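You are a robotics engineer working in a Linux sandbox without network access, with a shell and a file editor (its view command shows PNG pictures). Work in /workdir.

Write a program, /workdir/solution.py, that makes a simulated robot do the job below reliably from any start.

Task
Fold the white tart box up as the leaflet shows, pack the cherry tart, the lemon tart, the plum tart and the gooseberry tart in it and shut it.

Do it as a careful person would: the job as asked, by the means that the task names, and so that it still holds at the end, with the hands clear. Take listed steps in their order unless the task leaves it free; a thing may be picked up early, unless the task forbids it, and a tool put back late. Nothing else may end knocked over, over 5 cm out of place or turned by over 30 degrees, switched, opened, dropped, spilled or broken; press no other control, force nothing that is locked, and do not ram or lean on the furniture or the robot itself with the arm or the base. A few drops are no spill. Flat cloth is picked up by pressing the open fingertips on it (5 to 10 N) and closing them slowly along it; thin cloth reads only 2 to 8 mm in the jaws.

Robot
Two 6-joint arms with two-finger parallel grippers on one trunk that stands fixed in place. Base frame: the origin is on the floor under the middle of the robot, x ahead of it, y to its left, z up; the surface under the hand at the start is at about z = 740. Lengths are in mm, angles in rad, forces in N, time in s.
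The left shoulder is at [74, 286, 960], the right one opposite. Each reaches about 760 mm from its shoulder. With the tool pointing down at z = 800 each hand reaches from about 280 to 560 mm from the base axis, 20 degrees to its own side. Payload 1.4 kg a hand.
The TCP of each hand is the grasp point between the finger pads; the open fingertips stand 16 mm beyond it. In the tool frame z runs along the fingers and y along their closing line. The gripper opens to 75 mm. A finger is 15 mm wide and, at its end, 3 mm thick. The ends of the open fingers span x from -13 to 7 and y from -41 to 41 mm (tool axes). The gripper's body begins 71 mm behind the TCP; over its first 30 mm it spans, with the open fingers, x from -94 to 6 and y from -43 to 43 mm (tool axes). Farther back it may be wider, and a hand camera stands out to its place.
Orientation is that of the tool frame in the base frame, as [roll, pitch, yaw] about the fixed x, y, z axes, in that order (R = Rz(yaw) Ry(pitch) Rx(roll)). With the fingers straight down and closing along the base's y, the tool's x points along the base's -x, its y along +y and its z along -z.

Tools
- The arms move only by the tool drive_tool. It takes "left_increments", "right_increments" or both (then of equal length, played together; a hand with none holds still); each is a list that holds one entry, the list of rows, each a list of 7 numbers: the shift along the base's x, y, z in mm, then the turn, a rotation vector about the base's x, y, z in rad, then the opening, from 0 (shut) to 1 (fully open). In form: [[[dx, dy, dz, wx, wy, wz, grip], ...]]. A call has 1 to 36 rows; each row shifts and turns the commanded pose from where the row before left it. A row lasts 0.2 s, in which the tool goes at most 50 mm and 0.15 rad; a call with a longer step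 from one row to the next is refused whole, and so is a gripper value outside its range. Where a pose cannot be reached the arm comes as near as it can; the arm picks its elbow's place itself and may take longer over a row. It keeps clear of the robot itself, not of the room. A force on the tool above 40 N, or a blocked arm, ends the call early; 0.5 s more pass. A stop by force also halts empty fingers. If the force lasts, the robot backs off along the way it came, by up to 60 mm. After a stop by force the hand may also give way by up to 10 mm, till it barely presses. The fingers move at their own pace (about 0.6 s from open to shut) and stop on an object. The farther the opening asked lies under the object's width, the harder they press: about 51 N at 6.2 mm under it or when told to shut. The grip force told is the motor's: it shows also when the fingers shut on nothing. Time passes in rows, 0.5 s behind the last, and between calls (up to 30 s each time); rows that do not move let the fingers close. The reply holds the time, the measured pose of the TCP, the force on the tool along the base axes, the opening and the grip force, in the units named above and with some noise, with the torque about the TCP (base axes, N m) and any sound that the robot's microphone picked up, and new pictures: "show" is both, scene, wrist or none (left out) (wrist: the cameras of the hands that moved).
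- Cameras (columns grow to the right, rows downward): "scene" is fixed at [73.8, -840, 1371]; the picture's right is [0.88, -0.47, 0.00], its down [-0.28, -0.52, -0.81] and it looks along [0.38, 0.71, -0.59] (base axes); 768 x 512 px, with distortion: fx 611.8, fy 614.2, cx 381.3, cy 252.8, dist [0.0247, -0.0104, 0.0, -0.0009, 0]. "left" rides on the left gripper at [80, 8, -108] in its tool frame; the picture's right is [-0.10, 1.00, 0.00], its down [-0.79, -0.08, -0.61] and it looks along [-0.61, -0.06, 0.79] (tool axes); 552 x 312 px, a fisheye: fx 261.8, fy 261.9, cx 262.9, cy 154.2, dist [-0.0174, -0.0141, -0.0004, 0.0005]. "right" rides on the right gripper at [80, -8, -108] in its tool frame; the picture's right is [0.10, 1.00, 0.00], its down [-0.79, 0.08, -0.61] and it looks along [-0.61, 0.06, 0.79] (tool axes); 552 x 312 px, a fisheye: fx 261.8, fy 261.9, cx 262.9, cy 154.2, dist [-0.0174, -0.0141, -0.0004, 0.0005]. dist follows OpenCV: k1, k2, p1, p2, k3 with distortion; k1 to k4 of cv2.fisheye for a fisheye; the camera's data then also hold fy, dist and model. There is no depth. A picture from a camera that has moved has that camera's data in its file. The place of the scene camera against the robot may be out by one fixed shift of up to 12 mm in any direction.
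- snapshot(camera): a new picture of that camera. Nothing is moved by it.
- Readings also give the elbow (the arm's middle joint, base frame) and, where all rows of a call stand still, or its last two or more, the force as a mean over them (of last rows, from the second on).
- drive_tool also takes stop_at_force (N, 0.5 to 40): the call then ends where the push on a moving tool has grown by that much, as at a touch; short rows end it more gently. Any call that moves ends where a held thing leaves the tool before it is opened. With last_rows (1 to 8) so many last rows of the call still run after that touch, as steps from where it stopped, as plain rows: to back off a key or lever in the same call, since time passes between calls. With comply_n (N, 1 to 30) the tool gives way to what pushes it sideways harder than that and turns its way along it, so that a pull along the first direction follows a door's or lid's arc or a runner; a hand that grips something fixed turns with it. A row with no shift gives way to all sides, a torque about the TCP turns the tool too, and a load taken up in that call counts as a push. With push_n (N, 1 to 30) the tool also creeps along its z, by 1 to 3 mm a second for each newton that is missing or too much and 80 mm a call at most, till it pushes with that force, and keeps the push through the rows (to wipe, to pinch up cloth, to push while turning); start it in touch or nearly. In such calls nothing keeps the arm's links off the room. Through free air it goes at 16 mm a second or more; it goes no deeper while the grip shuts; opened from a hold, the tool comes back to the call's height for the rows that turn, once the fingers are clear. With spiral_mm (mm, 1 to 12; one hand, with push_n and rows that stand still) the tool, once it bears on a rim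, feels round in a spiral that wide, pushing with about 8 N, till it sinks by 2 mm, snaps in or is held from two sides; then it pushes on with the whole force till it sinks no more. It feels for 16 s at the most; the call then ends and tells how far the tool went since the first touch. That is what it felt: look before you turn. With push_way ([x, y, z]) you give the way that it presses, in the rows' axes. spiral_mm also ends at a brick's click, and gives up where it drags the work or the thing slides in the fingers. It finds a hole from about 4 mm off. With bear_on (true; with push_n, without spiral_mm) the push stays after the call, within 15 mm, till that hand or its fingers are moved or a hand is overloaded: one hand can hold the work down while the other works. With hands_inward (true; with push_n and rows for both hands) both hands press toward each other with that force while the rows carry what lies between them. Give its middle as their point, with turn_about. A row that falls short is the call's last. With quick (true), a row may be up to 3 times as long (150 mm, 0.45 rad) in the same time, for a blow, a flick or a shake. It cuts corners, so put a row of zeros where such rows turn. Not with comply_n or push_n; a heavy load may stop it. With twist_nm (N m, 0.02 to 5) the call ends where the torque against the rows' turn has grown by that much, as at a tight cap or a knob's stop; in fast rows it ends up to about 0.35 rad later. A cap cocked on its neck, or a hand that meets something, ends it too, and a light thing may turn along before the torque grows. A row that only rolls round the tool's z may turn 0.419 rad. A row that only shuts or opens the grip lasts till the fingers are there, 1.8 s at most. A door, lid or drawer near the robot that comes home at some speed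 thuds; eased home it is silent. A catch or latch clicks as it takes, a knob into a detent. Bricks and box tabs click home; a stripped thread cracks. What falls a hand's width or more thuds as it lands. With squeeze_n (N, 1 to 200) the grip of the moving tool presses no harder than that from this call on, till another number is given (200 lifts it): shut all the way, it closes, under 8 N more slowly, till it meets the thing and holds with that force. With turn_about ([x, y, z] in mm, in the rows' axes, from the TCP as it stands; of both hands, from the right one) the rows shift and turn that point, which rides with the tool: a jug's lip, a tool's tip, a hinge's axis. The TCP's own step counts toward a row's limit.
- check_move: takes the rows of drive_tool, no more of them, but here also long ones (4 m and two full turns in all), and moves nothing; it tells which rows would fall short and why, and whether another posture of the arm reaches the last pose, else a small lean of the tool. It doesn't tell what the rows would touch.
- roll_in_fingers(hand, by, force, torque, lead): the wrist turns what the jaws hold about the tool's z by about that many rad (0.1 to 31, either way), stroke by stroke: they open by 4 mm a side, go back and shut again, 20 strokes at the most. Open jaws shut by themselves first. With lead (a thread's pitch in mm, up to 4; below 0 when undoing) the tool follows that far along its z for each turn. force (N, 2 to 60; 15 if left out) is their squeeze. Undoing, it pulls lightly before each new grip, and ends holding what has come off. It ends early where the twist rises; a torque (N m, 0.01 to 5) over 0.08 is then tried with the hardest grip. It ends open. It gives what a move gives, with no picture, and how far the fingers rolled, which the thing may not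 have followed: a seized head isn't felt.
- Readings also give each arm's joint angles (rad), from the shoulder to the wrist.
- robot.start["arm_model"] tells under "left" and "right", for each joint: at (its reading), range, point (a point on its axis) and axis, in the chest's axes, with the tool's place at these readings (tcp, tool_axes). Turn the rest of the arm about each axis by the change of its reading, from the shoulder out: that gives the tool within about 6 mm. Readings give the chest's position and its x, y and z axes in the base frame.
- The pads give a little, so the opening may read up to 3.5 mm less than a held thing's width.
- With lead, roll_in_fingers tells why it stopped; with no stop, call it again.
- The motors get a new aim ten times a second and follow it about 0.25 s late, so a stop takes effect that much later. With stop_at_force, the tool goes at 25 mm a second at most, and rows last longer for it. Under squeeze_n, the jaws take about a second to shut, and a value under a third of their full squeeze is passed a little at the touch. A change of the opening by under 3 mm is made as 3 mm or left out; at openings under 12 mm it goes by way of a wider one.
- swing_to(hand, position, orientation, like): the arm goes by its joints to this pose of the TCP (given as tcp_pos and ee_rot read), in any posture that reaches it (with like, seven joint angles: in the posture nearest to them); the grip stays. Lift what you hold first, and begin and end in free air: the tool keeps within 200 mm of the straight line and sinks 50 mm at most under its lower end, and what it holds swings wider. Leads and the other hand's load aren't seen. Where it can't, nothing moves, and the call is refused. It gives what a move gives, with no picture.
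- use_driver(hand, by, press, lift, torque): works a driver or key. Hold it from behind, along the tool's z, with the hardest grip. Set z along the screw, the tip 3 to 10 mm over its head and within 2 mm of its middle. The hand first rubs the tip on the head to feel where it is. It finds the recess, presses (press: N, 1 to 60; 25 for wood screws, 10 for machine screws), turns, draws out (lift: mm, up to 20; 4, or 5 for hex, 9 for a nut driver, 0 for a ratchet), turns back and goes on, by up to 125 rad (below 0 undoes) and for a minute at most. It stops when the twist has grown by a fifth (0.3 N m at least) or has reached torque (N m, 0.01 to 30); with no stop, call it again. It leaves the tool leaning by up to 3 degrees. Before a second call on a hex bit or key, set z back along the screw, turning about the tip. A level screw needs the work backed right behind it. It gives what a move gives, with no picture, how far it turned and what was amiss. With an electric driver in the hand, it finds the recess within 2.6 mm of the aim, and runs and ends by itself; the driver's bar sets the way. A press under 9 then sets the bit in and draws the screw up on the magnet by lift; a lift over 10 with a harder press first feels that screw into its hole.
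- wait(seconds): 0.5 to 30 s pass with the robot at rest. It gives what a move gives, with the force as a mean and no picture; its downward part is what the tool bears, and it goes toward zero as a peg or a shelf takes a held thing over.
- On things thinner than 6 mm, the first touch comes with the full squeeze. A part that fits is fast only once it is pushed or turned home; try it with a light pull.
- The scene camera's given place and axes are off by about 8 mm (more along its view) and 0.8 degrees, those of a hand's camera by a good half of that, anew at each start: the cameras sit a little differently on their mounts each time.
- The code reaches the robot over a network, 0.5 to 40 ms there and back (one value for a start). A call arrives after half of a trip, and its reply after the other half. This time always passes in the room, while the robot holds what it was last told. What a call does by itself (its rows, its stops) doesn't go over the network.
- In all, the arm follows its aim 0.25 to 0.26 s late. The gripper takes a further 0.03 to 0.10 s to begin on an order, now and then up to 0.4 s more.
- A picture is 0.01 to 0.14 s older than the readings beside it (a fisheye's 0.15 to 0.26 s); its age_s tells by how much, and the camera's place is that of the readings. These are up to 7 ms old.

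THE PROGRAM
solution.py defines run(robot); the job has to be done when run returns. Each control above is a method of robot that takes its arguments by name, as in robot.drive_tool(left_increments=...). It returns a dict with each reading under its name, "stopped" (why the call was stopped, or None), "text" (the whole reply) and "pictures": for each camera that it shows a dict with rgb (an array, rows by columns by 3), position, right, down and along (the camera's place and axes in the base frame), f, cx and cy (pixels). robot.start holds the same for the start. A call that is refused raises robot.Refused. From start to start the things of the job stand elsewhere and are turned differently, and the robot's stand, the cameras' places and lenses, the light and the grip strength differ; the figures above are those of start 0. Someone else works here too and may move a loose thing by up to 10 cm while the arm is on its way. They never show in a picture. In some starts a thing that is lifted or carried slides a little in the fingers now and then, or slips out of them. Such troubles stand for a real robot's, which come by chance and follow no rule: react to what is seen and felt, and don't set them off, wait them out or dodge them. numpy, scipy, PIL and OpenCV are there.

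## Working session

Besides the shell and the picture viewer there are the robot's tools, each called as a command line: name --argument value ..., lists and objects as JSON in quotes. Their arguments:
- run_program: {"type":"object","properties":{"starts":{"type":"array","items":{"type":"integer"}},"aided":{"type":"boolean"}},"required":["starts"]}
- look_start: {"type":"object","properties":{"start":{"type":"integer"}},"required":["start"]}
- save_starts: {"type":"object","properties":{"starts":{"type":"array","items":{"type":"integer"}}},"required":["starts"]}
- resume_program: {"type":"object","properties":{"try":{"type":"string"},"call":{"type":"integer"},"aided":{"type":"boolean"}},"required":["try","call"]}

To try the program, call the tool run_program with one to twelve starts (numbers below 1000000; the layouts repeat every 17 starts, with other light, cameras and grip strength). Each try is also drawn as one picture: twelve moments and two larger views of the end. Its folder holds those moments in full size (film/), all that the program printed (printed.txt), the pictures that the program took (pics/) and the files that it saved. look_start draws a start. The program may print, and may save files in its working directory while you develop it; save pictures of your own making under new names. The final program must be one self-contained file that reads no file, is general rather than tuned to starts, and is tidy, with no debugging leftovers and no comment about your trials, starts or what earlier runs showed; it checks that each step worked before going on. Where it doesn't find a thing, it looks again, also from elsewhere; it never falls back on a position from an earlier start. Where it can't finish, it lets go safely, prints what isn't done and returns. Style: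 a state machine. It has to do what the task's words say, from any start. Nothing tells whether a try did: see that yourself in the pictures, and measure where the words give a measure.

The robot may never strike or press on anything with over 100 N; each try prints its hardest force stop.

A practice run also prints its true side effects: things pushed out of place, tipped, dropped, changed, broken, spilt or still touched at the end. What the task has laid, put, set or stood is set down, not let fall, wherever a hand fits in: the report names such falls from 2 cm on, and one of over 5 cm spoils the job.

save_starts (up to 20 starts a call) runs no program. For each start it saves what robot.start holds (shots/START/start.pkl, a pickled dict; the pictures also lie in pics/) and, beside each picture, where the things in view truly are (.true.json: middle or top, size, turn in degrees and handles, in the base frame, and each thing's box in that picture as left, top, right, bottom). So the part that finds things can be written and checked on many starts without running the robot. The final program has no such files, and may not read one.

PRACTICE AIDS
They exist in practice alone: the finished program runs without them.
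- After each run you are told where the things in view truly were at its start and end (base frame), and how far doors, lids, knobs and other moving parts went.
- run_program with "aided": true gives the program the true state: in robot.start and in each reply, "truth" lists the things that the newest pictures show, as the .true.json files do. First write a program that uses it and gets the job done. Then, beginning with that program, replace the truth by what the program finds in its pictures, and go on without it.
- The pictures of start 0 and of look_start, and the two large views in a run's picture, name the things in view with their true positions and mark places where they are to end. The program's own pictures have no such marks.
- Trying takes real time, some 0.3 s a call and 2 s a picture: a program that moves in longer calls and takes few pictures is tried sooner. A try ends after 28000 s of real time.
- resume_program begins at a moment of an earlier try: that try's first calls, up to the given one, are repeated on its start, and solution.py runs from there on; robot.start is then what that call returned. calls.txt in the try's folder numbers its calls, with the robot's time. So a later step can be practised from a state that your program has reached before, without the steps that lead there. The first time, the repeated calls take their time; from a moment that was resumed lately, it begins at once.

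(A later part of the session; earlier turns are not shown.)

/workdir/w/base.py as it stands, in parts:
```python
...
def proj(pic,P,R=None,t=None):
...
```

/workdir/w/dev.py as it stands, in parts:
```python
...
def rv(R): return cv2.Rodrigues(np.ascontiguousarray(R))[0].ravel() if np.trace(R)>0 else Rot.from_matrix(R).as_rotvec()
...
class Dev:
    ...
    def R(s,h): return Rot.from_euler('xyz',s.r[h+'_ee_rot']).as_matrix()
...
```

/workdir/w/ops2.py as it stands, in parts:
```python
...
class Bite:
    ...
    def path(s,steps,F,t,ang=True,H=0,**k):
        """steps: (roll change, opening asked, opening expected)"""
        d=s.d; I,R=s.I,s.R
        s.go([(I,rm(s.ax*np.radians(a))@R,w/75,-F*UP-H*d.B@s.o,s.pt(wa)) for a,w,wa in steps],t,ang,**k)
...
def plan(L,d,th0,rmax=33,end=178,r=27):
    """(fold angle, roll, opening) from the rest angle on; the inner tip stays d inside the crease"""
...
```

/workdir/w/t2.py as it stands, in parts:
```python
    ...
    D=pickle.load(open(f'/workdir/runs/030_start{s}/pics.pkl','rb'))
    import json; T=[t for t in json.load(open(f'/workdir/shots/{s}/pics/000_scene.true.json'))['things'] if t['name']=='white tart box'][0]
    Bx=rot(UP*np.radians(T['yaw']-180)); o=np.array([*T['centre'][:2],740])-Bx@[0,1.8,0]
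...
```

View /workdir/w/leaf.png

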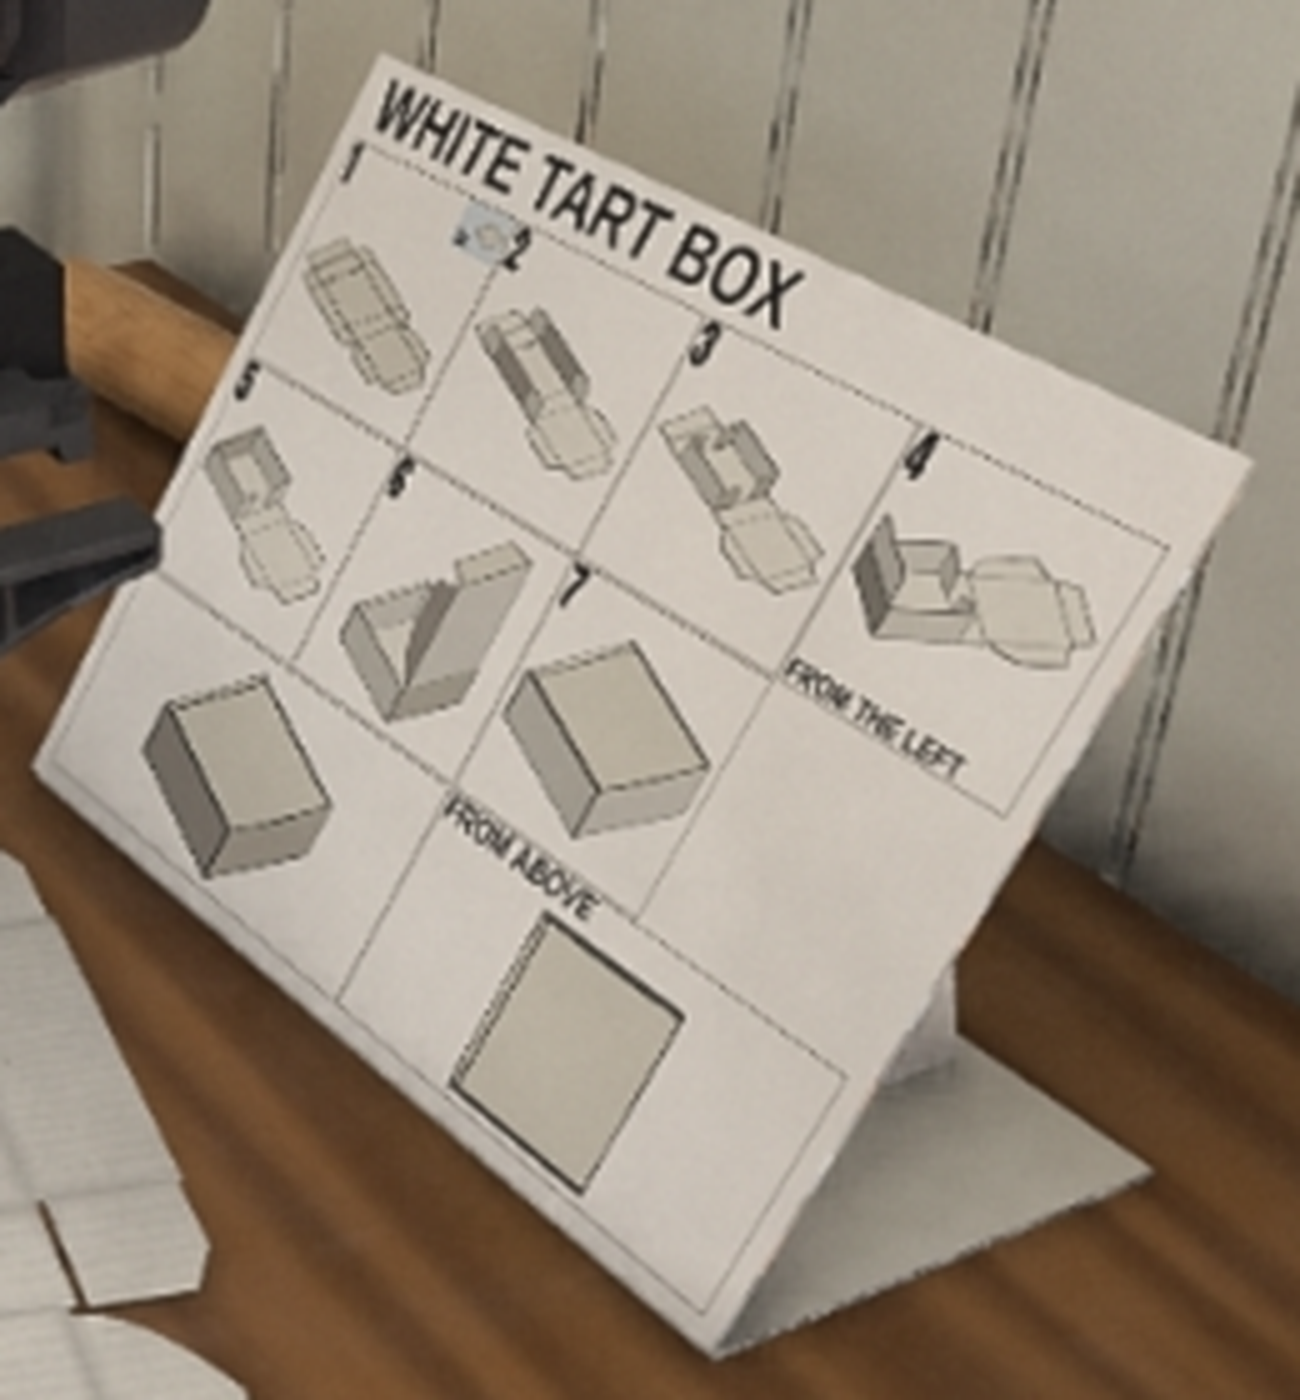

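View /workdir/start0/pics/000_scene.png

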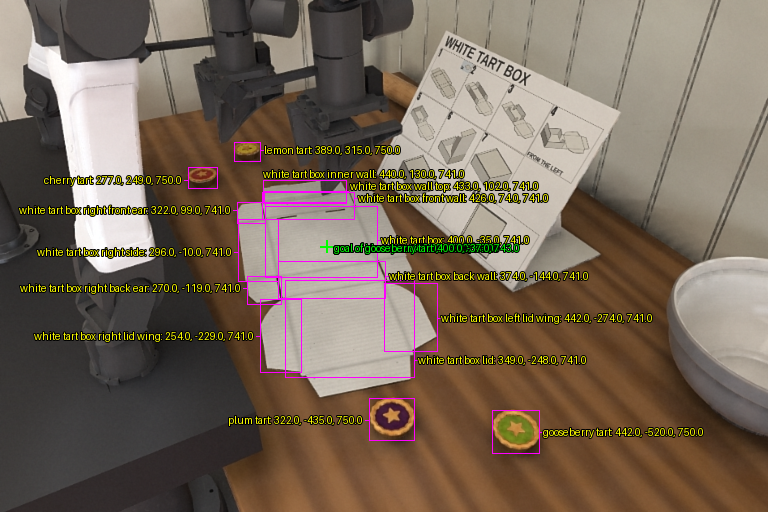

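```bash
cd /workdir; cat w/geo.py w/dry.py w/dr.py w/mont.py w/t4.py w/t5.py; cat solution.py; python -c "
import json
t=json.load(open('shots/14/pics/000_scene.true.json'))
for x in t['things']: print(x)
" | cut -c1-420
```

```text
import sys; sys.path.insert(0,'/workdir/w')
from dev import *
ST=pickle.load(open('/workdir/shots/10/start.pkl','rb')); KK={h:Kin(ST,h) for h in H}
SP=np.array([(0,-3,0,10,7,1),(0,-3,0,10,7,-1),(0,-5,8,-20,10,1),(0,-5,-8,-20,10,-1),(0,-5,18,-46,12,1),(0,-5,-18,-46,12,-1),
(0,-87,-25,-65,10,-1),(0,-87,27,-62,8,1),(0,8,-32,-71,9,-1),(0,8,32,-71,9,1),(0,-68,48,-92,5,0),(0,-37,-51,-100,5,0),(0,-37,51,-100,5,0),(0,-97,24,-93,6,0),(0,-84,-42,-94,8,0),(0,-44,0,-90,25,0),
(0,-43,0,-158,33,0),(0,89,0,-121,12,0),(0,29,2,-135,7,0),(1,-84.7,14.5,-6.5,6.7,0),(1,-72.8,12.4,-43.4,25.1,0),(2,-1,0,-2,52,0),(2,1.6,-71,66,36.5,0),(3,-8,-12,-46,31,0),(3,-9,19,-167,23,0)],float)
def spheres(h,q,g):
    p,R,P,A=KK[h].fk(q)
    def mk(x,z): z=z/np.linalg.norm(z); x=x-z*(x@z); x/=np.linalg.norm(x); return np.array([x,np.cross(z,x),z]).T
    F=[(p,R),(P[5],mk(A[4],A[5])),(P[3],mk(A[3],A[4])),(P[3],mk(A[3],P[3]-P[2]))]
    c=SP[:,1:4].copy(); c[:,1]+=g*SP[:,5]*37.5
    return np.array([F[int(l)][0]+F[int(l)][1]@x for l,x in zip(SP[:,0],c)])
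def gap(a,b): return (np.linalg.norm(a[:,None]-b[None],axis=2)-SP[:,4,None]-SP[:,4]).min()
def plate(a,x=150,z=860,zl=840):
    return (np.hypot(np.maximum(a[:,0]-x,0),np.maximum(np.maximum(a[:,2]-z,zl-a[:,2]),0))-SP[:,4]).min()
def solve(h,p,R,q=None):
    if q is None: q=np.array(ST[h+'_joint angles'])[Kin.J]
    q,e=KK[h].ik(p,R,q,margin=0.05); return q,e
if __name__=='__main__':
    D=[d for d in pickle.load(open('/workdir/w/coll.pkl','rb')) if d['kind']=='body' and d['A'][4]<1]
    S=[spheres(d['h'],solve(d['h'],*d['A'][:2])[0],d['g']) for d in D]; y=np.array([d['w'] is not None for d in D])
    for x,z,zl in ((150,860,840),(150,860,700),(165,870,840),(165,870,700),(165,890,700),(180,880,700),(180,880,840)):
        v=np.array([plate(s,x,z,zl) for s in S]); print(x,z,zl,np.percentile(v[y],[2,10,50,90,98]),np.percentile(v[~y],[0,2,10]))
    print(KK['left'].lim,KK['left'].at)
from geo import *
import copy
class Fake:
    """stands in for the robot: readings equal the wanted poses; reports clearances of the commanded ones"""
    Refused=Exception
    def __init__(s,n=14): s.start=pickle.load(open(f'/workdir/shots/{n}/start.pkl','rb')); s.start['truth']=json.load(open(f'/workdir/shots/{n}/pics/000_scene.true.json'))['things']
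class Dry(Dev):
    worst=None; verbose=True
    def __init__(s,robot,state=None):
        Dev.__init__(s,robot,state); s.qc={h:s.K[h].ik(*s.cmd[h],s.qd[h])[0] for h in H}; s.w=[0,99,99,99,9]; s.last=None
    def pos(s,h): return s.des[h][0].copy() if hasattr(s,'des') else Dev.pos(s,h)
    def R(s,h): return s.des[h][1].copy() if hasattr(s,'des') else Dev.R(s,h)
    def play(s,rows,Q,err,show,k):
        w=[err,99,99,99,9]
        for i in range(len(next(iter(Q.values())))):
            for h in Q: s.qc[h]=Q[h][i][1]; s.qd[h]=Q[h][i][0]
            S={h:spheres(h,s.qc[h],s.des[h][2]) for h in H}; Sd={h:spheres(h,s.qd[h],s.des[h][2]) for h in H}
            w[1]=min(w[1],gap(*S.values())); w[2]=min(w[2],gap(*Sd.values())); w[3]=min(w[3],*[plate(S[h]) for h in Q])
            w[4]=min(w[4],*[np.minimum(s.qc[h]-s.K[h].lim[:,0],s.K[h].lim[:,1]-s.qc[h]).min() for h in Q])
        s.n+=2; s.w=[max(s.w[0],w[0])]+[min(a,b) for a,b in zip(s.w[1:],w[1:])]
        if s.verbose and (w[0]>1 or w[1]<8 or w[2]<8 or w[3]<12 or w[4]<0.02): print('#%d'%s.n,list(Q),'ik %.0f gapc %.0f gapa %.0f plate %.0f lim %.2f'%tuple(w),[s.L(s.tip(h)).round().tolist() for h in H])
        return s.r
    def rec(s,m): pass
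    def show(s,h,a): pass
from dry import *
sys.path.insert(0,'/workdir'); import solution
solution.run(Fake(int(sys.argv[1]) if len(sys.argv)>1 else 14),Dry); print('dry done')
import sys
from PIL import Image, ImageDraw
def mont(files,out,cols=2,scale=1.0,size=None):
    ims=[Image.open(f).convert('RGB') for f in files]
    if size is None: size=(int(max(i.width for i in ims)*scale),int(max(i.height for i in ims)*scale))
    rows=(len(ims)+cols-1)//cols
    W=Image.new('RGB',(size[0]*cols,size[1]*rows))
    for k,(im,f) in enumerate(zip(ims,files)):
        s=min(size[0]/im.width,size[1]/im.height)
        im=im.resize((int(im.width*s),int(im.height*s)),Image.LANCZOS)
        ImageDraw.Draw(im).text((3,3),f.split('/')[-1],fill=(0,255,0))
        W.paste(im,((k%cols)*size[0],(k//cols)*size[1]))
    W.save(out)
if __name__=='__main__':
    mont(sys.argv[3:],'/workdir/w/m.png',int(sys.argv[1]),float(sys.argv[2]))
from vis import *
from base import Kin,Rot
import pickle
from scipy.optimize import least_squares
np.set_printoptions(suppress=True,precision=1,linewidth=200)
D=[d for d in pickle.load(open('pnp.pkl','rb')) if d['q']>0.8]
rv=lambda R:cv2.Rodrigues(R)[0].ravel()
for s in (0,5):
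  st=pickle.load(open(f'/workdir/shots/{s}/start.pkl','rb'))
  for h in ('left','right'):
    K=Kin(st,h); X=[d for d in D if d['s']==s and d['h']==h]; A=[];Y=[]; fke=[]; mounts=[]
    for d in X:
        q=np.array(d['r'][h+'_joint angles'])[Kin.J]; p,R,P,Ax=K.fk(q); pr=np.array(d['r'][h+'_tcp_pos']); Rr=Rot.from_euler('xyz',d['r'][h+'_ee_rot']).as_matrix()
        fke.append(np.r_[p-pr,np.degrees(rv(R@Rr.T))]); mounts.append(np.r_[Rr.T@(d['pic']['position']-pr),np.degrees(rv(Rr.T@d['B']@d['R']))])
        eye=d['pic']['position']; tip=pr+Rr@[0,0,16]
        w=d['B']@d['y'][:3]; t=d['B']@d['y'][3:6]+np.cross(w,tip-eye)
        Jq=np.vstack([Ax.T,np.cross(Ax,tip-P).T]); Jm=np.block([[Rr,np.zeros((3,3))],[np.cross(Rr.T,tip-eye).T,Rr]])
        Jb=np.c_[np.r_[UP,np.cross(UP,tip-d['o'])],np.eye(6)[:,3:]]
        com=pr+Rr@[-40,0,-130]; g=np.array([np.cross(com-P[i],-UP)@Ax[i] for i in range(6)])/300
        A.append(np.c_[Jq,Jm,Jb,(Jq*g)[:,1:5]]); Y.append(np.r_[w,t])
    sc=np.tile([1/0.006]*3+[1/1.2]*3,len(X)); A=np.vstack(A); Y=np.concatenate(Y)
    print(s,h,len(X),'fk',np.abs(fke).max(0),'mount',np.mean(mounts,0),np.std(mounts,0))
    for name,pr_ in (('q',[.04]*6+[1e-6]*6+[.006,.5,.5,.5]+[1e-6]*4),('q+m',[.04]*6+[.008]*3+[4]*3+[.006,.5,.5,.5]+[1e-6]*4),('q+m+g',[.04]*6+[.008]*3+[4]*3+[.006,.5,.5,.5]+[.03]*4)):
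        x=np.linalg.solve((A*sc[:,None]).T@(A*sc[:,None])+np.diag(1/np.array(pr_)**2),(A*sc[:,None]).T@(Y*sc)); r=(Y-A@x).reshape(-1,6)
        print('  ',name,'res',np.degrees(r[:,:3].std(0)),r[:,3:].std(0),'q',np.degrees(x[:6]),'m',np.degrees(x[6:9]),x[9:12],'g',np.degrees(x[16:]))
    print('   raw',np.degrees(Y.reshape(-1,6)[:,:3].std(0)),Y.reshape(-1,6)[:,3:].std(0),Y.reshape(-1,6)[:,3:].mean(0))
from vis import *
from base import Rot
import pickle
from scipy.optimize import least_squares
np.set_printoptions(suppress=True,precision=1,linewidth=200)
def apex(red,guess):
    x0,y0=int(guess[0])-30,int(guess[1])-32
    patch=cv2.resize(red[y0:y0+75,x0:x0+60].astype(np.float32),None,fx=4,fy=4,interpolation=cv2.INTER_CUBIC)
    dark=np.percentile(patch[-40:],15); level=dark*1.3+5
    for _ in range(2):
        m=cv2.morphologyEx((patch<level).astype(np.uint8),cv2.MORPH_OPEN,np.ones((5,5),np.uint8))
        n,lab,st,_c=cv2.connectedComponentsWithStats(m); k=1+np.argmax(st[1:,4]); top=st[k,1]
        x=np.nonzero(lab[top:top+8]==k)[1].mean(); bg=np.median(patch[max(top-20,0):max(top-8,1),max(int(x)-10,0):int(x)+10]); level=(dark+bg)/2
    return np.array([x0+(x+0.5)/4-0.5,y0+top/4-0.5]),bg/dark
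def solve(pic,red,r,h,tip):
    v=View(pic); Rr=Rot.from_euler('xyz',r[h+'_ee_rot']).as_matrix(); C=Rr.T@np.array([pic['right'],pic['down'],pic['along']]).T; e=Rr.T@(pic['position']-r[h+'_tcp_pos'])
    T=np.array([[tip[0],s*tip[1],tip[2]] for s in (-1,1)]); A=[apex(red,g) for g in v.project((T-e)@C)]; px=np.array([a[0] for a in A])
    f=least_squares(lambda m:(v.project((T-e-m)@C)-px).ravel(),np.zeros(3)); return f.x,np.abs(f.fun).max(),min(a[1] for a in A),e
M=[]
for s in range(17):
    st=pickle.load(open(f'/workdir/shots/{s}/start.pkl','rb')); o=[]
    for h in ('left','right'):
        m,res,c,e=solve(st['pictures'][h],st['pictures'][h]['rgb'][...,0],st,h,(5,39,16)); M.append(np.r_[m,res,c]); o.append('%s %.1f c%.1f'%(m,res,c))
    print(s,*o)
M=np.array(M); ok=(M[:,3]<1.5)&(M[:,4]>1.7); print(ok.sum(),M[ok].mean(0),M[ok].std(0))
D=pickle.load(open('pnp.pkl','rb'))
for s in (0,5):
  for h in ('left','right'):
    X=[d for d in D if d['s']==s and d['h']==h]; print(s,h,solve(X[0]['pic'],np.max([d['pic']['rgb'][...,0] for d in X],0),X[0]['r'],h,(5,39,16)))
import sys; sys.path.insert(0,'/workdir/w')
from ops2 import *
def run(robot,Dev=Dev):
    d=Dev(robot); d.frame(); h='left'; F=30; H=3
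    d.go(right=(d.W(0,-330,220),d.B@ori(20,10)),log=False)
    for rep in range(2):
     for pitch in (-18,-8,0,8,20):
      out=[]
      for lead in (-10,-4,4,10):
        b=Bite(d,h,[-81.5,0,0],[-1,0,0],ori(-90-lead,pitch)); b.say=lambda *a:0
        b.land(19.5,F=16,z0=20)
        b.press(F-4,0.7); Fv=-F*UP-H*d.B@b.o; d.anchor(h)
        b.go([(None,None,w/75,Fv,b.pt(w,0.75)) for w in (71.5,68,68,64.9,64.9)]); g0=d.r[h+'_grip_force']; w0=d.r[h+'_opening']
        b.mark()
        b.path([(2,61.8,w0),(5,61.8,w0),(8,58.7,w0),(10.5,58.7,w0)],F,None,True,H=H); d.frame()
        out.append('%d:%2.0f/%2.0f/%4.1f'%(lead,g0,d.r[h+'_grip_force'],d.T['right side']['now']))
        b.path([(3,75,75)],10,None,False); b.path([(0,75,75)],0,None,False); b.go([(b.I+UP*20,)])
      print('p%3d'%pitch,'  '.join(out),d.T['box']['centre'])
{'name': 'white tart box', 'centre': [415.0, 49.0, 741.0], 'size': [163.0, 173.0, 3.0], 'yaw': 170.0, 'tilt': 0, 'foot_top_z': [740.0, 743.0], 'box': [287, 219, 390, 291]}
{'name': 'cherry tart', 'centre': [439.0, 442.0, 750.0], 'size': [53.0, 53.0, 20.0], 'yaw': 147.0, 'tilt': 0, 'foot_top_z': [740.0, 760.0]}
{'name': 'white tart box inside', 'top': [414.0, 47.0, 743.0], 'size': [136.0, 136.0], 'yaw': 170.0}
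{'name': 'lemon tart', 'centre': [543.0, 374.0, 750.0], 'size': [53.0, 53.0, 20.0], 'yaw': -117.0, 'tilt': 0, 'foot_top_z': [740.0, 760.0], 'box': [330, 146, 354, 160]}
{'name': 'plum tart', 'centre': [332.0, -359.0, 750.0], 'size': [53.0, 53.0, 20.0], 'yaw': -134.0, 'tilt': 0, 'foot_top_z': [740.0, 760.0], 'box': [357, 432, 401, 475]}
{'name': 'gooseberry tart', 'centre': [640.0, -308.0, 750.0], 'size': [53.0, 53.0, 20.0], 'yaw': 64.0, 'tilt': 0, 'foot_top_z': [740.0, 760.0], 'box': [540, 334, 578, 368]}
{'name': 'white tart box right front ear', 'centre': [330.0, 179.0, 741.0], 'handles': [[338.0, 200.0, 741.0]], 'moves': 'turns', 'axis': [0.98, -0.18, 0.0], 'pivot': [324.0, 150.0, 741.0], 'now': -0.0, 'shut_open': [90.0, 0.0], 'box': [260, 212, 285, 233]}
{'name': 'white tart box wall top', 'centre': [440.0, 187.0, 741.0], 'moves': 'turns', 'axis': [0.98, -0.18, 0.0], 'pivot': [439.0, 184.0, 741.0], 'now': -0.0, 'shut_open': [90.0, 0.0], 'box': [286, 202, 363, 213]}
{'name': 'white tart box front wall', 'centre': [435.0, 159.0, 741.0], 'moves': 'turns', 'axis': [0.98, -0.18, 0.0], 'pivot': [430.0, 134.0, 741.0], 'now': -0.0, 'shut_open': [90.0, 0.0], 'box': [284, 203, 370, 229]}
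{'name': 'white tart box inner wall', 'centre': [445.0, 215.0, 741.0], 'handles': [[448.0, 232.0, 741.0]], 'moves': 'turns', 'axis': [0.98, -0.18, 0.0], 'pivot': [441.0, 191.0, 741.0], 'now': -0.0, 'shut_open': [90.0, 0.0], 'box': [285, 189, 363, 211]}
{'name': 'white tart box right lid wing', 'centre': [279.0, -153.0, 741.0], 'handles': [[262.0, -162.0, 741.0]], 'moves': 'turns', 'axis': [0.18, 0.98, 0.0], 'pivot': [299.0, -153.0, 741.0], 'now': 0.0, 'shut_open': [90.0, 0.0], 'box': [276, 314, 312, 390]}
{'name': 'white tart box right side', 'centre': [309.0, 68.0, 741.0], 'moves': 'turns', 'axis': [0.18, 0.98, 0.0], 'pivot': [334.0, 63.0, 741.0], 'now': -0.0, 'shut_open': [90.0, 0.0], 'box': [260, 230, 295, 294]}
{'name': 'white tart box right back ear', 'centre': [289.0, -42.0, 741.0], 'handles': [[289.0, -64.0, 741.0]], 'moves': 'turns', 'axis': [-0.98, 0.18, 0.0], 'pivot': [293.0, -14.0, 741.0], 'now': 0.0, 'shut_open': [90.0, 0.0], 'box': [265, 289, 296, 318]}
{'name': 'white tart box lid', 'centre': [375.0, -167.0, 741.0], 'moves': 'turns', 'axis': [-0.98, 0.18, 0.0], 'pivot': [390.0, -87.0, 741.0], 'now': 0.0, 'shut_open': [90.0, 0.0], 'box': [300, 297, 420, 394]}
{'name': 'white tart box back wall', 'centre': [394.0, -62.0, 741.0], 'moves': 'turns', 'axis': [-0.98, 0.18, 0.0], 'pivot': [399.0, -37.0, 741.0], 'now': -0.0, 'shut_open': [90.0, 0.0], 'box': [295, 276, 397, 312]}
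{'name': 'white tart box lid flap', 'centre': [356.0, -268.0, 741.0], 'handles': [[354.0, -281.0, 741.0]], 'moves': 'turns', 'axis': [-0.98, 0.18, 0.0], 'pivot': [360.0, -247.0, 741.0], 'now': 0.0, 'shut_open': [90.0, 0.0], 'box': [316, 376, 416, 418]}
```

```bash
cd /workdir/w; cat > top.py <<'E'
from base import *
import sys
ims=[]
for s in range(17):
    st=pickle.load(open(f'/workdir/shots/{s}/start.pkl','rb')); pic=st['pictures']['scene']
    pic={k:(np.array(v,float) if k in('position','right','down','along','dist') else v) for k,v in pic.items()}
    T=json.load(open(f'/workdir/shots/{s}/pics/000_scene.true.json'))['things']
    k=3.2; ys=np.arange(650,-650,-k); xs=np.arange(900,100,-k)
    X,Y=np.meshgrid(xs,ys,indexing='ij'); px=proj(pic,np.stack([X,Y,X*0+740],-1)).astype(np.float32)
    im=cv2.remap(pic['rgb'][:,:,::-1].copy(),px[...,0],px[...,1],cv2.INTER_LINEAR)
    P=lambda x,y:(int((650-y)/k),int((900-x)/k))
    for t in T:
        if t['name'].endswith(' tart'): cv2.circle(im,P(*t['centre'][:2]),8,(0,255,255),1)
    for x in (300,400,500,600): cv2.line(im,P(x,10),P(x,-10),(0,0,255),1)
    cv2.putText(im,str(s),(3,16),0,0.6,(0,255,0),2); ims.append(im)
ims+=[ims[0]*0]*3
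cv2.imwrite('m.png',np.vstack([np.hstack(ims[i:i+4]) for i in range(0,20,4)]))
E
python top.py; python - <<'E'
import json,pickle,numpy as np
names=set()
for s in range(17):
    T=json.load(open(f'/workdir/shots/{s}/pics/000_scene.true.json'))['things']; st=pickle.load(open(f'/workdir/shots/{s}/start.pkl','rb'))
    names|={t['name'] for t in T}
    b=T[0]; y=np.radians(b['yaw']-180); B=np.array([[np.cos(y),np.sin(y)],[-np.sin(y),np.cos(y)]])
    print(s,b['centre'],b['yaw'],st['chest position'],[(t['name'][:2],(B@(np.array(t['centre'][:2])-b['centre'][:2])).round().astype(int).tolist()) for t in T if t['name'].endswith(' tart')])
print([n for n in names if 'box' not in n])
E
```

```text
0 [400.0, -35.0, 741.0] 166.0 [0.0, 0.1, 960.1] [('ch', [-188, 246]), ('le', [-95, 337]), ('pl', [21, -407]), ('go', [158, -460])]
1 [403.0, -16.0, 741.0] -144.0 [-0.1, 0.1, 960.1] [('ch', [132, 207]), ('le', [388, 91]), ('pl', [-224, -296]), ('go', [-181, -470])]
2 [396.0, 153.0, 741.0] -174.0 [-0.1, 0.1, 960.0] [('ch', [144, 319]), ('le', [147, 227]), ('pl', [11, -405]), ('go', [-101, -441])]
3 [397.0, -11.0, 741.0] 150.0 [-0.1, 0.0, 959.9] [('ch', [-204, 211]), ('le', [-107, 359]), ('pl', [205, -400]), ('go', [186, -229])]
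4 [512.0, 156.0, 741.0] 170.0 [0.1, -0.0, 959.9] [('ch', [-182, 293]), ('le', [147, 252]), ('pl', [-33, -424]), ('go', [-75, -514])]
5 [480.0, -38.0, 741.0] -174.0 [-0.0, 0.1, 960.0] [('ch', [17, 422]), ('le', [132, 272]), ('pl', [-172, -296]), ('go', [62, -447])]
6 [347.0, 43.0, 741.0] 174.0 [-0.1, 0.1, 960.1] [('ch', [-25, 262]), ('le', [106, 284]), ('pl', [-22, -403]), ('go', [132, -432])]
7 [479.0, 126.0, 741.0] -168.0 [-0.0, 0.1, 960.0] [('ch', [-39, 282]), ('le', [172, 193]), ('pl', [-165, -410]), ('go', [-93, -491])]
8 [358.0, -24.0, 741.0] 150.0 [0.1, 0.0, 960.0] [('ch', [-268, 203]), ('le', [32, 255]), ('pl', [160, -352]), ('go', [201, -260])]
9 [417.0, 9.0, 741.0] -163.0 [-0.0, 0.0, 959.8] [('ch', [-28, 285]), ('le', [137, 305]), ('pl', [-168, -287]), ('go', [-61, -477])]
10 [470.0, -90.0, 741.0] -160.0 [-0.0, 0.2, 960.1] [('ch', [58, 328]), ('le', [238, 360]), ('pl', [-180, -316]), ('go', [117, -416])]
11 [456.0, 37.0, 741.0] -177.0 [-0.0, -0.2, 960.0] [('ch', [-43, 408]), ('le', [181, 254]), ('pl', [56, -444]), ('go', [-86, -439])]
12 [521.0, 157.0, 741.0] -160.0 [-0.1, 0.1, 960.1] [('ch', [-119, 204]), ('le', [126, 272]), ('pl', [-182, -323]), ('go', [-61, -407])]
13 [366.0, 30.0, 741.0] -178.0 [-0.0, -0.0, 960.1] [('ch', [132, 348]), ('le', [-52, 239]), ('pl', [-58, -500]), ('go', [33, -399])]
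14 [415.0, 49.0, 741.0] 170.0 [-0.0, 0.0, 960.0] [('ch', [-45, 391]), ('le', [70, 342]), ('pl', [-11, -416]), ('go', [284, -313])]
15 [340.0, 121.0, 741.0] 165.0 [0.2, -0.0, 960.0] [('ch', [9, 280]), ('le', [-79, 269]), ('pl', [282, -377]), ('go', [122, -518])]
16 [396.0, 222.0, 741.0] 165.0 [-0.0, 0.1, 960.2] [('ch', [66, 297]), ('le', [-158, 181]), ('pl', [123, -471]), ('go', [295, -321])]
['plum tart', 'lemon tart', 'cherry tart', 'gooseberry tart']
```

View /workdir/w/m.png

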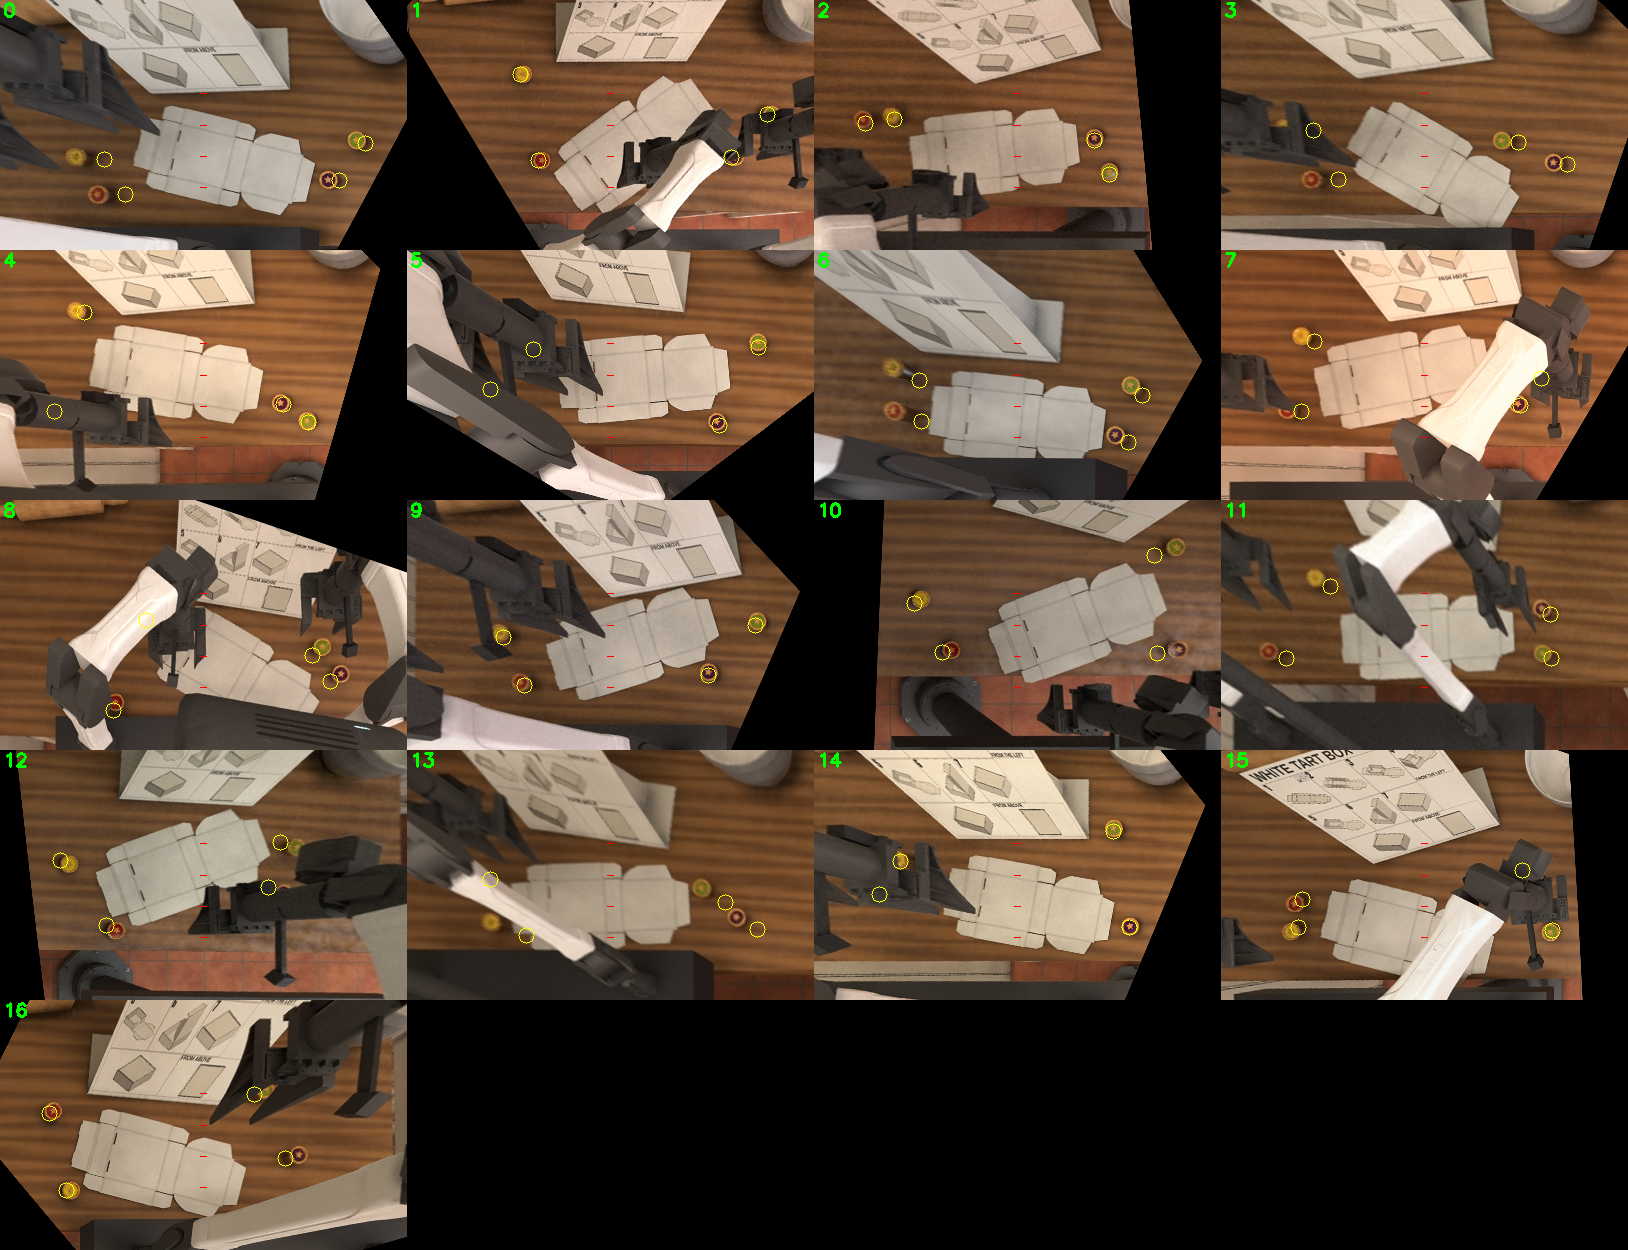

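```bash
cd /workdir/w; python - <<'E'
from geo import *
np.set_printoptions(precision=3)
for s in (10,3):
  st=pickle.load(open(f'/workdir/shots/{s}/start.pkl','rb'))
  for h in H:
    K=Kin(st,h); p,R,P,A=K.fk(np.zeros(6)); print(s,h,'\n',np.c_[P,A,K.lim],'\n',p,R.round(3).tolist())
    q=np.array(st[h+'_joint angles'])[Kin.J]; print(K.fk(q)[0]-st[h+'_tcp_pos'])
D=pickle.load(open('pnp.pkl','rb'))
for d in D[::9]:
    st=pickle.load(open(f'/workdir/shots/{d["s"]}/start.pkl','rb')); h=d['h']; K=Kin(st,h); q=np.array(d['r'][h+'_joint angles'])[Kin.J]; p,R=K.fk(q)[:2]
    print(p-d['r'][h+'_tcp_pos'],np.degrees(rv(R@Rot.from_euler('xyz',d['r'][h+'_ee_rot']).as_matrix().T)))
E
python - <<'E'
import sys; sys.path.insert(0,'/workdir/w')
from ops2 import *
for rmax in (10,15,20,25,33):
    th=0; o=[]
    for k in range(8):
        L=52; dd=min(70-L*np.cos(np.radians(th)),L+10)-3; P=plan(L,dd,th,rmax); t=P[-1][0]; o.append('%d>%d(r%d)'%(th,t,P[-1][1])); th=max(th,0.55*t-5)
        if t>140: break
    print(rmax,o)
E
```

```text
10 left 
 [[  60.     300.2    919.2      0.       0.      -1.      -2.583    3.019]
 [  79.941  300.185  960.1     -0.       1.       0.      -1.536    2.059]
 [  79.936  300.175 1224.105   -0.       1.      -0.       0.035    3.054]
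 [  19.95   300.159 1469.108   -0.       1.      -0.      -1.536    1.536]
 [ -19.654  300.191 1543.127   -1.      -0.       0.       0.035    3.107]
 [  19.897  264.904 1543.143   -0.       1.      -0.      -2.059    2.059]] 
 [  63.967  133.883 1543.114] [[1.0, 0.0, 0.0], [0.0, 0.0, -1.0], [-0.0, 1.0, 0.0]]
[-0.07   0.762 -0.149]
10 right 
 [[  60.    -299.8    919.2      0.       0.       1.      -2.583    3.019]
 [  80.004 -299.826  960.1      0.       1.       0.      -1.536    2.059]
 [  80.044 -299.765 1224.133    0.       1.       0.       0.035    3.054]
 [  20.092 -299.75  1469.107    0.       1.       0.      -1.536    1.536]
 [ -19.426 -299.8   1543.071    1.      -0.       0.       0.035    3.107]
 [  20.075 -264.465 1543.092    0.       1.       0.      -2.059    2.059]] 
 [  64.075 -133.495 1543.11 ] [[1.0, 0.0, 0.0], [-0.0, 0.0, 1.0], [0.0, -1.0, 0.0]]
[-0.449 -0.036  0.06 ]
3 left 
 [[  59.9    300.     919.       0.       0.      -1.      -2.583    3.019]
 [  79.869  300.007  959.9     -0.       1.       0.      -1.536    2.059]
 [  79.866  299.998 1223.875   -0.       1.       0.       0.035    3.054]
 [  19.852  299.95  1468.872   -0.       1.      -0.      -1.536    1.536]
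 [ -19.703  299.988 1542.799   -1.      -0.      -0.       0.035    3.107]
 [  19.843  264.62  1542.795   -0.       1.      -0.      -2.059    2.059]] 
 [  63.828  133.677 1542.79 ] [[1.0, -0.0, 0.0], [0.0, 0.0, -1.0], [0.0, 1.0, 0.0]]
[ 0.405 -0.056  0.084]
3 right 
 [[  59.9   -300.     919.       0.       0.       1.      -2.583    3.019]
 [  79.935 -299.999  959.9     -0.       1.       0.      -1.536    2.059]
 [  79.942 -299.993 1223.929   -0.       1.      -0.       0.035    3.054]
 [  19.967 -299.934 1468.877   -0.       1.      -0.      -1.536    1.536]
 [ -19.552 -299.98  1542.881    1.       0.      -0.       0.035    3.107]
 [  19.937 -264.679 1542.904   -0.       1.       0.      -2.059    2.059]] 
 [  63.924 -133.638 1542.948] [[1.0, -0.0, -0.0], [0.0, 0.0, 1.0], [-0.0, -1.0, 0.0]]
[-0.259  0.119  0.028]
[ 0.236  0.19  -0.203] [-0.082  0.005 -0.048]
[-0.457  0.283 -0.031] [-0.011  0.067  0.069]
[ 0.143  0.351 -0.114] [ 0.019 -0.03  -0.033]
[0.077 0.206 0.157] [ 0.031 -0.004 -0.077]
[-0.274  0.086 -0.061] [ 0.019  0.015 -0.015]
[-0.022  0.151  0.066] [-0.048 -0.049 -0.013]
[-0.033 -0.111 -0.361] [-0.031  0.044  0.009]
[0.326 0.053 0.114] [ 0.06  -0.134  0.068]
10 ['0>12(r9)', '1>13(r9)', '2>14(r9)', '2>14(r9)', '3>15(r9)', '3>15(r9)', '3>15(r9)', '3>15(r9)']
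15 ['0>18(r13)', '4>22(r13)', '7>25(r13)', '9>27(r13)', '9>27(r13)', '10>28(r13)', '10>28(r13)', '10>28(r13)']
20 ['0>24(r18)', '8>32(r18)', '12>38(r19)', '16>42(r19)', '18>44(r19)', '19>45(r19)', '19>45(r18)', '20>46(r18)']
25 ['0>32(r24)', '12>44(r24)', '19>53(r24)', '24>58(r23)', '27>63(r24)', '29>65(r23)', '31>69(r24)', '33>71(r24)']
33 ['0>42(r32)', '18>62(r32)', '29>77(r32)', '37>121(r33)', '61>159(r32)']
```

```bash
cd /workdir/w; cat > kin.py <<'E'
import numpy as np, cv2
UP=np.array([0,0,1.])
def rot(w): return cv2.Rodrigues(np.array(w,float))[0]
def turn(axis,deg): return rot(np.asarray(axis,float)*np.radians(deg))
X,Y,Z=np.eye(3)
def ori(yaw=0,pitch=0,roll=0): return turn(Z,yaw)@turn(X,roll)@turn(Y,180-pitch)
LIM=np.array([[-2.583,3.019],[-1.536,2.059],[0.035,3.054],[-1.536,1.536],[0.035,3.107],[-2.059,2.059]])
def ikv(side,p,R):
    """side +1 left, -1 right; p (...,3), R (...,3,3) -> q, reach margin in mm"""
    W=p+R@np.array([-44.05,0,-166.3])-[60,300*side,960]
    a=np.arctan2(W[...,1],W[...,0]); r=np.hypot(W[...,0],W[...,1])-20
    er=np.stack([np.cos(a),np.sin(a),0*a],-1); et=np.stack([-np.sin(a),np.cos(a),0*a],-1); z=R[...,2]
    lean=np.arctan2((z*er).sum(-1),z[...,2])%(2*np.pi); q5=np.arccos(np.clip(-side*(z*et).sum(-1),-1,1))
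    n=np.cos(lean)[...,None]*er-np.sin(lean)[...,None]*UP
    q6=side*np.arctan2((n*R[...,1]).sum(-1),(n*R[...,0]).sum(-1))
    x=r-74*np.sin(lean); h=W[...,2]-74*np.cos(lean); d=np.hypot(x,h); A,B=264,252.24
    bend=np.arccos(np.clip((d*d-A*A-B*B)/(2*A*B),-1,1))
    q2=np.arctan2(x,h)-np.arctan2(B*np.sin(bend),A+B*np.cos(bend)); q3=bend+0.2402
    return np.stack([-side*a,q2,q3,lean-q2-q3,q5,q6],-1),A+B-d
if __name__=='__main__':
    from geo import KK
    for h,s in (('left',1),('right',-1)):
        for k in range(3):
            q=np.array([.3,.6,1.2,1.0,1.5,.2])+np.random.randn(6)*.3; p,R=KK[h].fk(q)[:2]; print((ikv(s,p,R)[0]-q).round(3),q.round(2))
E
python kin.py
```

```text
[-0. -0. -0.  0. -0. -0.] [ 0.2  0.7  1.   0.6  1.5 -0.2]
[-0. -0.  0. -0.  0. -0.] [-0.   0.5  1.8  1.3  1.9  0.3]
[-0. -0. -0.  0. -0. -0.] [0.3 0.5 1.3 1.  1.3 0.6]
[ 0.  0. -0.  0.  0.  0.] [ 0.5  0.2  1.4  1.3  1.6 -0.1]
[ 0.  0. -0.  0. -0.  0.] [ 0.6  0.5  1.3  1.5  1.5 -0.3]
[ 0.  0. -0.  0.  0.  0.] [0.6 0.4 1.1 1.4 1.4 0.3]
```

```bash
cd /workdir/w; cat > fm.py <<'E'
from kin import *
def ok(side,p,R,mq=0.10,mr=8):
    q,m=ikv(side,p,R); return (m>mr)&((q>LIM[:,0]+mq)&(q<LIM[:,1]-mq)).all(-1)
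def best(kind,pitches,psi=0):
    xs=np.arange(560,259,-20); ys=np.arange(300,-301,-30); XX,YY=np.meshgrid(xs,ys,indexing='ij'); I=np.stack([XX,YY,XX*0+743],-1)
    o=turn(Z,psi)@np.array(kind,float); ax=np.cross(o,UP); out=np.full(XX.shape,-1)
    for side in (1,-1):
      for cam in (0,180):
        for pitch in pitches:
            R0=ori(psi+(90 if kind[0] else 0)+cam,pitch); sg=1 if R0[2,0]<0 else -1
            R0=turn(Z,10*sg*np.sign(np.cross(o,R0[:,0])[2]))@R0; sy=np.sign(o@R0[:,1]); good=np.ones(XX.shape,bool)
            for rho,w in ((0,75),(10,72),(20,66),(25,60),(30,55),(35,50),(40,45),(45,40)):
                R=turn(ax,rho)@R0; good&=ok(side,I-R@[0,-sy*w/2,16],np.broadcast_to(R,XX.shape+(3,3))); out=np.where(good,np.maximum(out,rho),out)
    print(kind,pitches,psi); print('    ',' '.join('%4d'%y for y in ys))
    for x,r in zip(xs,out):
        if r.max()>=0 and r.min()<45: print(x,' ',' '.join('%4s'%('.' if v<0 else v) for v in r))
best((-1,0,0),(-8,-2,2,8)); best((-1,0,0),(-25,-15,15,25)); best((1,0,0),(-8,-2,2,8)); best((0,-1,0),(-8,-2,2,8))
E
python fm.py
```

```text
(-1, 0, 0) (-8, -2, 2, 8) 0
      300  270  240  210  180  150  120   90   60   30    0  -30  -60  -90 -120 -150 -180 -210 -240 -270 -300
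560     10   10   10   10   10   10    0    0    0    0    0    0    0    0    0   10   10   10   10   10   10
540     10   10   10   10   10   10   10   10   10    0    0    0   10   10   10   10   10   10   10   10   10
520     10   10   10   10   10   10   10   10   10   10    0   10   10   10   10   10   10   10   10   10   10
500     20   20   20   20   20   20   20   10   10   10   10   10   10   10   20   20   20   20   20   20   20
480     20   20   20   20   20   20   20   20   20   10   10   10   20   20   20   20   20   20   20   20   20
460     25   25   25   25   25   25   25   25   20   20   20   20   20   25   25   25   25   25   25   25   25
440     30   30   30   25   25   25   25   25   25   25   10   25   25   25   25   25   25   25   30   30   30
420     30   30   30   30   30   30   30   30   30   25   20   25   30   30   30   30   30   30   30   30   30
400     35   35   35   35   35   30   30   30   30   30   20   30   30   30   30   30   35   35   35   35   35
380     35   35   35   35   35   35   35   35   35   30   25   30   35   35   35   35   35   35   35   35   35
360     40   40   40   40   40   40   40   35   35   30   30   30   35   35   40   40   40   40   40   40   40
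340     40   40   40   40   40   40   40   40   35   35   30   35   35   40   40   40   40   40   40   40   40
320     45   45   45   45   45   45   45   45   40   35   35   35   40   45   45   45   45   45   45   45   45
300     45   45   45   45   45   45   45   45   40   40   40   40   40   45   45   45   45   45   45   45   45
280     45   45   45   45   45   45   45   45   45   45   40   45   45   45   45   45   45   45   45   45   45
(-1, 0, 0) (-25, -15, 15, 25) 0
      300  270  240  210  180  150  120   90   60   30    0  -30  -60  -90 -120 -150 -180 -210 -240 -270 -300
560     10   10   10   10   10   10    0    0    0    0    0    0    0    0    0   10   10   10   10   10   10
540     10   10   10   10   10   10   10   10   10   10   10   10   10   10   10   10   10   10   10   10   10
520     10   10   10   10   10   10   10   10   10   10   10   10   10   10   10   10   10   10   10   10   10
500     10   20   20   20   20   20   20   20   20   20   10   20   20   20   20   20   20   20   20   20   10
480     20   20   20   20   20   20   20   25   25   20   20   20   25   25   20   20   20   20   20   20   20
460     20   25   25   25   25   25   25   25   25   25   25   25   25   25   25   25   25   25   25   25   20
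440     25   25   25   25   25   30   30   30   30   30   30   30   30   30   30   30   25   25   25   25   25
420     30   30   30   30   30   30   30   30   30   30   30   30   30   30   30   30   30   30   30   30   30
400     30   30   30   35   35   35   35   35   35   35   35   35   35   35   35   35   35   35   30   30   30
380     35   35   35   35   35   35   40   40   40   40   35   40   40   40   40   35   35   35   35   35   35
360     35   35   40   40   40   40   40   40   40   40   35   40   40   40   40   40   40   40   40   35   35
340     40   40   40   40   45   45   45   45   45   45   40   45   45   45   45   45   45   40   40   40   40
320     40   45   45   45   45   45   45   45   45   45   45   45   45   45   45   45   45   45   45   45   40
(1, 0, 0) (-8, -2, 2, 8) 0
      300  270  240  210  180  150  120   90   60   30    0  -30  -60  -90 -120 -150 -180 -210 -240 -270 -300
560      .   45   45   45   45   45    .    .    .    .    .    .    .    .    .   45   45   45   45   45    .
540     45   45   45   45   45   45    0    .    .    .    .    .    .    .    0   45   45   45   45   45   45
520     45   45   45   45   45   45   45    .    .    .    .    .    .    .   45   45   45   45   45   45   45
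500     45   45   45   45   45   45   45   45    .    .    .    .    .   45   45   45   45   45   45   45   45
480     45   45   45   45   45   45   45   45   45   45    .   45   45   45   45   45   45   45   45   45   45
460     45   45   45   45   45   45   45   45   45   45    0   45   45   45   45   45   45   45   45   45   45
320     35   45   45   45   45   45   45   45   45   45   45   45   45   45   45   45   45   45   45   45   35
300     30   40   45   45   45   45   45   45   45   45   45   45   45   45   45   45   45   45   45   40   30
280     30   35   45   45   45   45   45   45   45   45   45   45   45   45   45   45   45   45   45   35   30
260     25   30   40   45   45   45   45   45   45   45   45   45   45   45   45   45   45   45   40   30   25
(0, -1, 0) (-8, -2, 2, 8) 0
      300  270  240  210  180  150  120   90   60   30    0  -30  -60  -90 -120 -150 -180 -210 -240 -270 -300
560     40   45   45   45   45    .    .    .    .    .    .    .    .    .    0   10   10   20   25   35   40
540     45   45   45   45   45   45    .    .    .    .    .    .    0    0   10   20   25   30   40   45   45
520     45   45   45   45   45   45   45   45    .    .    .    0   10   10   20   25   35   40   45   45   45
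500     45   45   45   45   45   45   45   45   45    .    0   10   10   20   30   35   40   45   45   45   45
480     45   45   45   45   45   45   45   45   45   45   10   10   20   25   35   40   45   45   45   45   45
460     45   45   45   45   45   45   45   45   45   45   45   20   25   30   35   40   45   45   45   45   45
440     45   45   45   45   45   45   45   45   45   45   45   25   30   35   40   45   45   45   45   45   45
420     45   45   45   45   45   45   45   45   45   45   45   45   30   35   40   45   45   45   45   45   45
400     45   45   45   45   45   45   45   45   45   45   45   45   45   40   45   45   45   45   45   45   45
380     45   45   45   45   45   45   45   45   45   45   45   45   45   40   45   45   45   45   45   45   45
```

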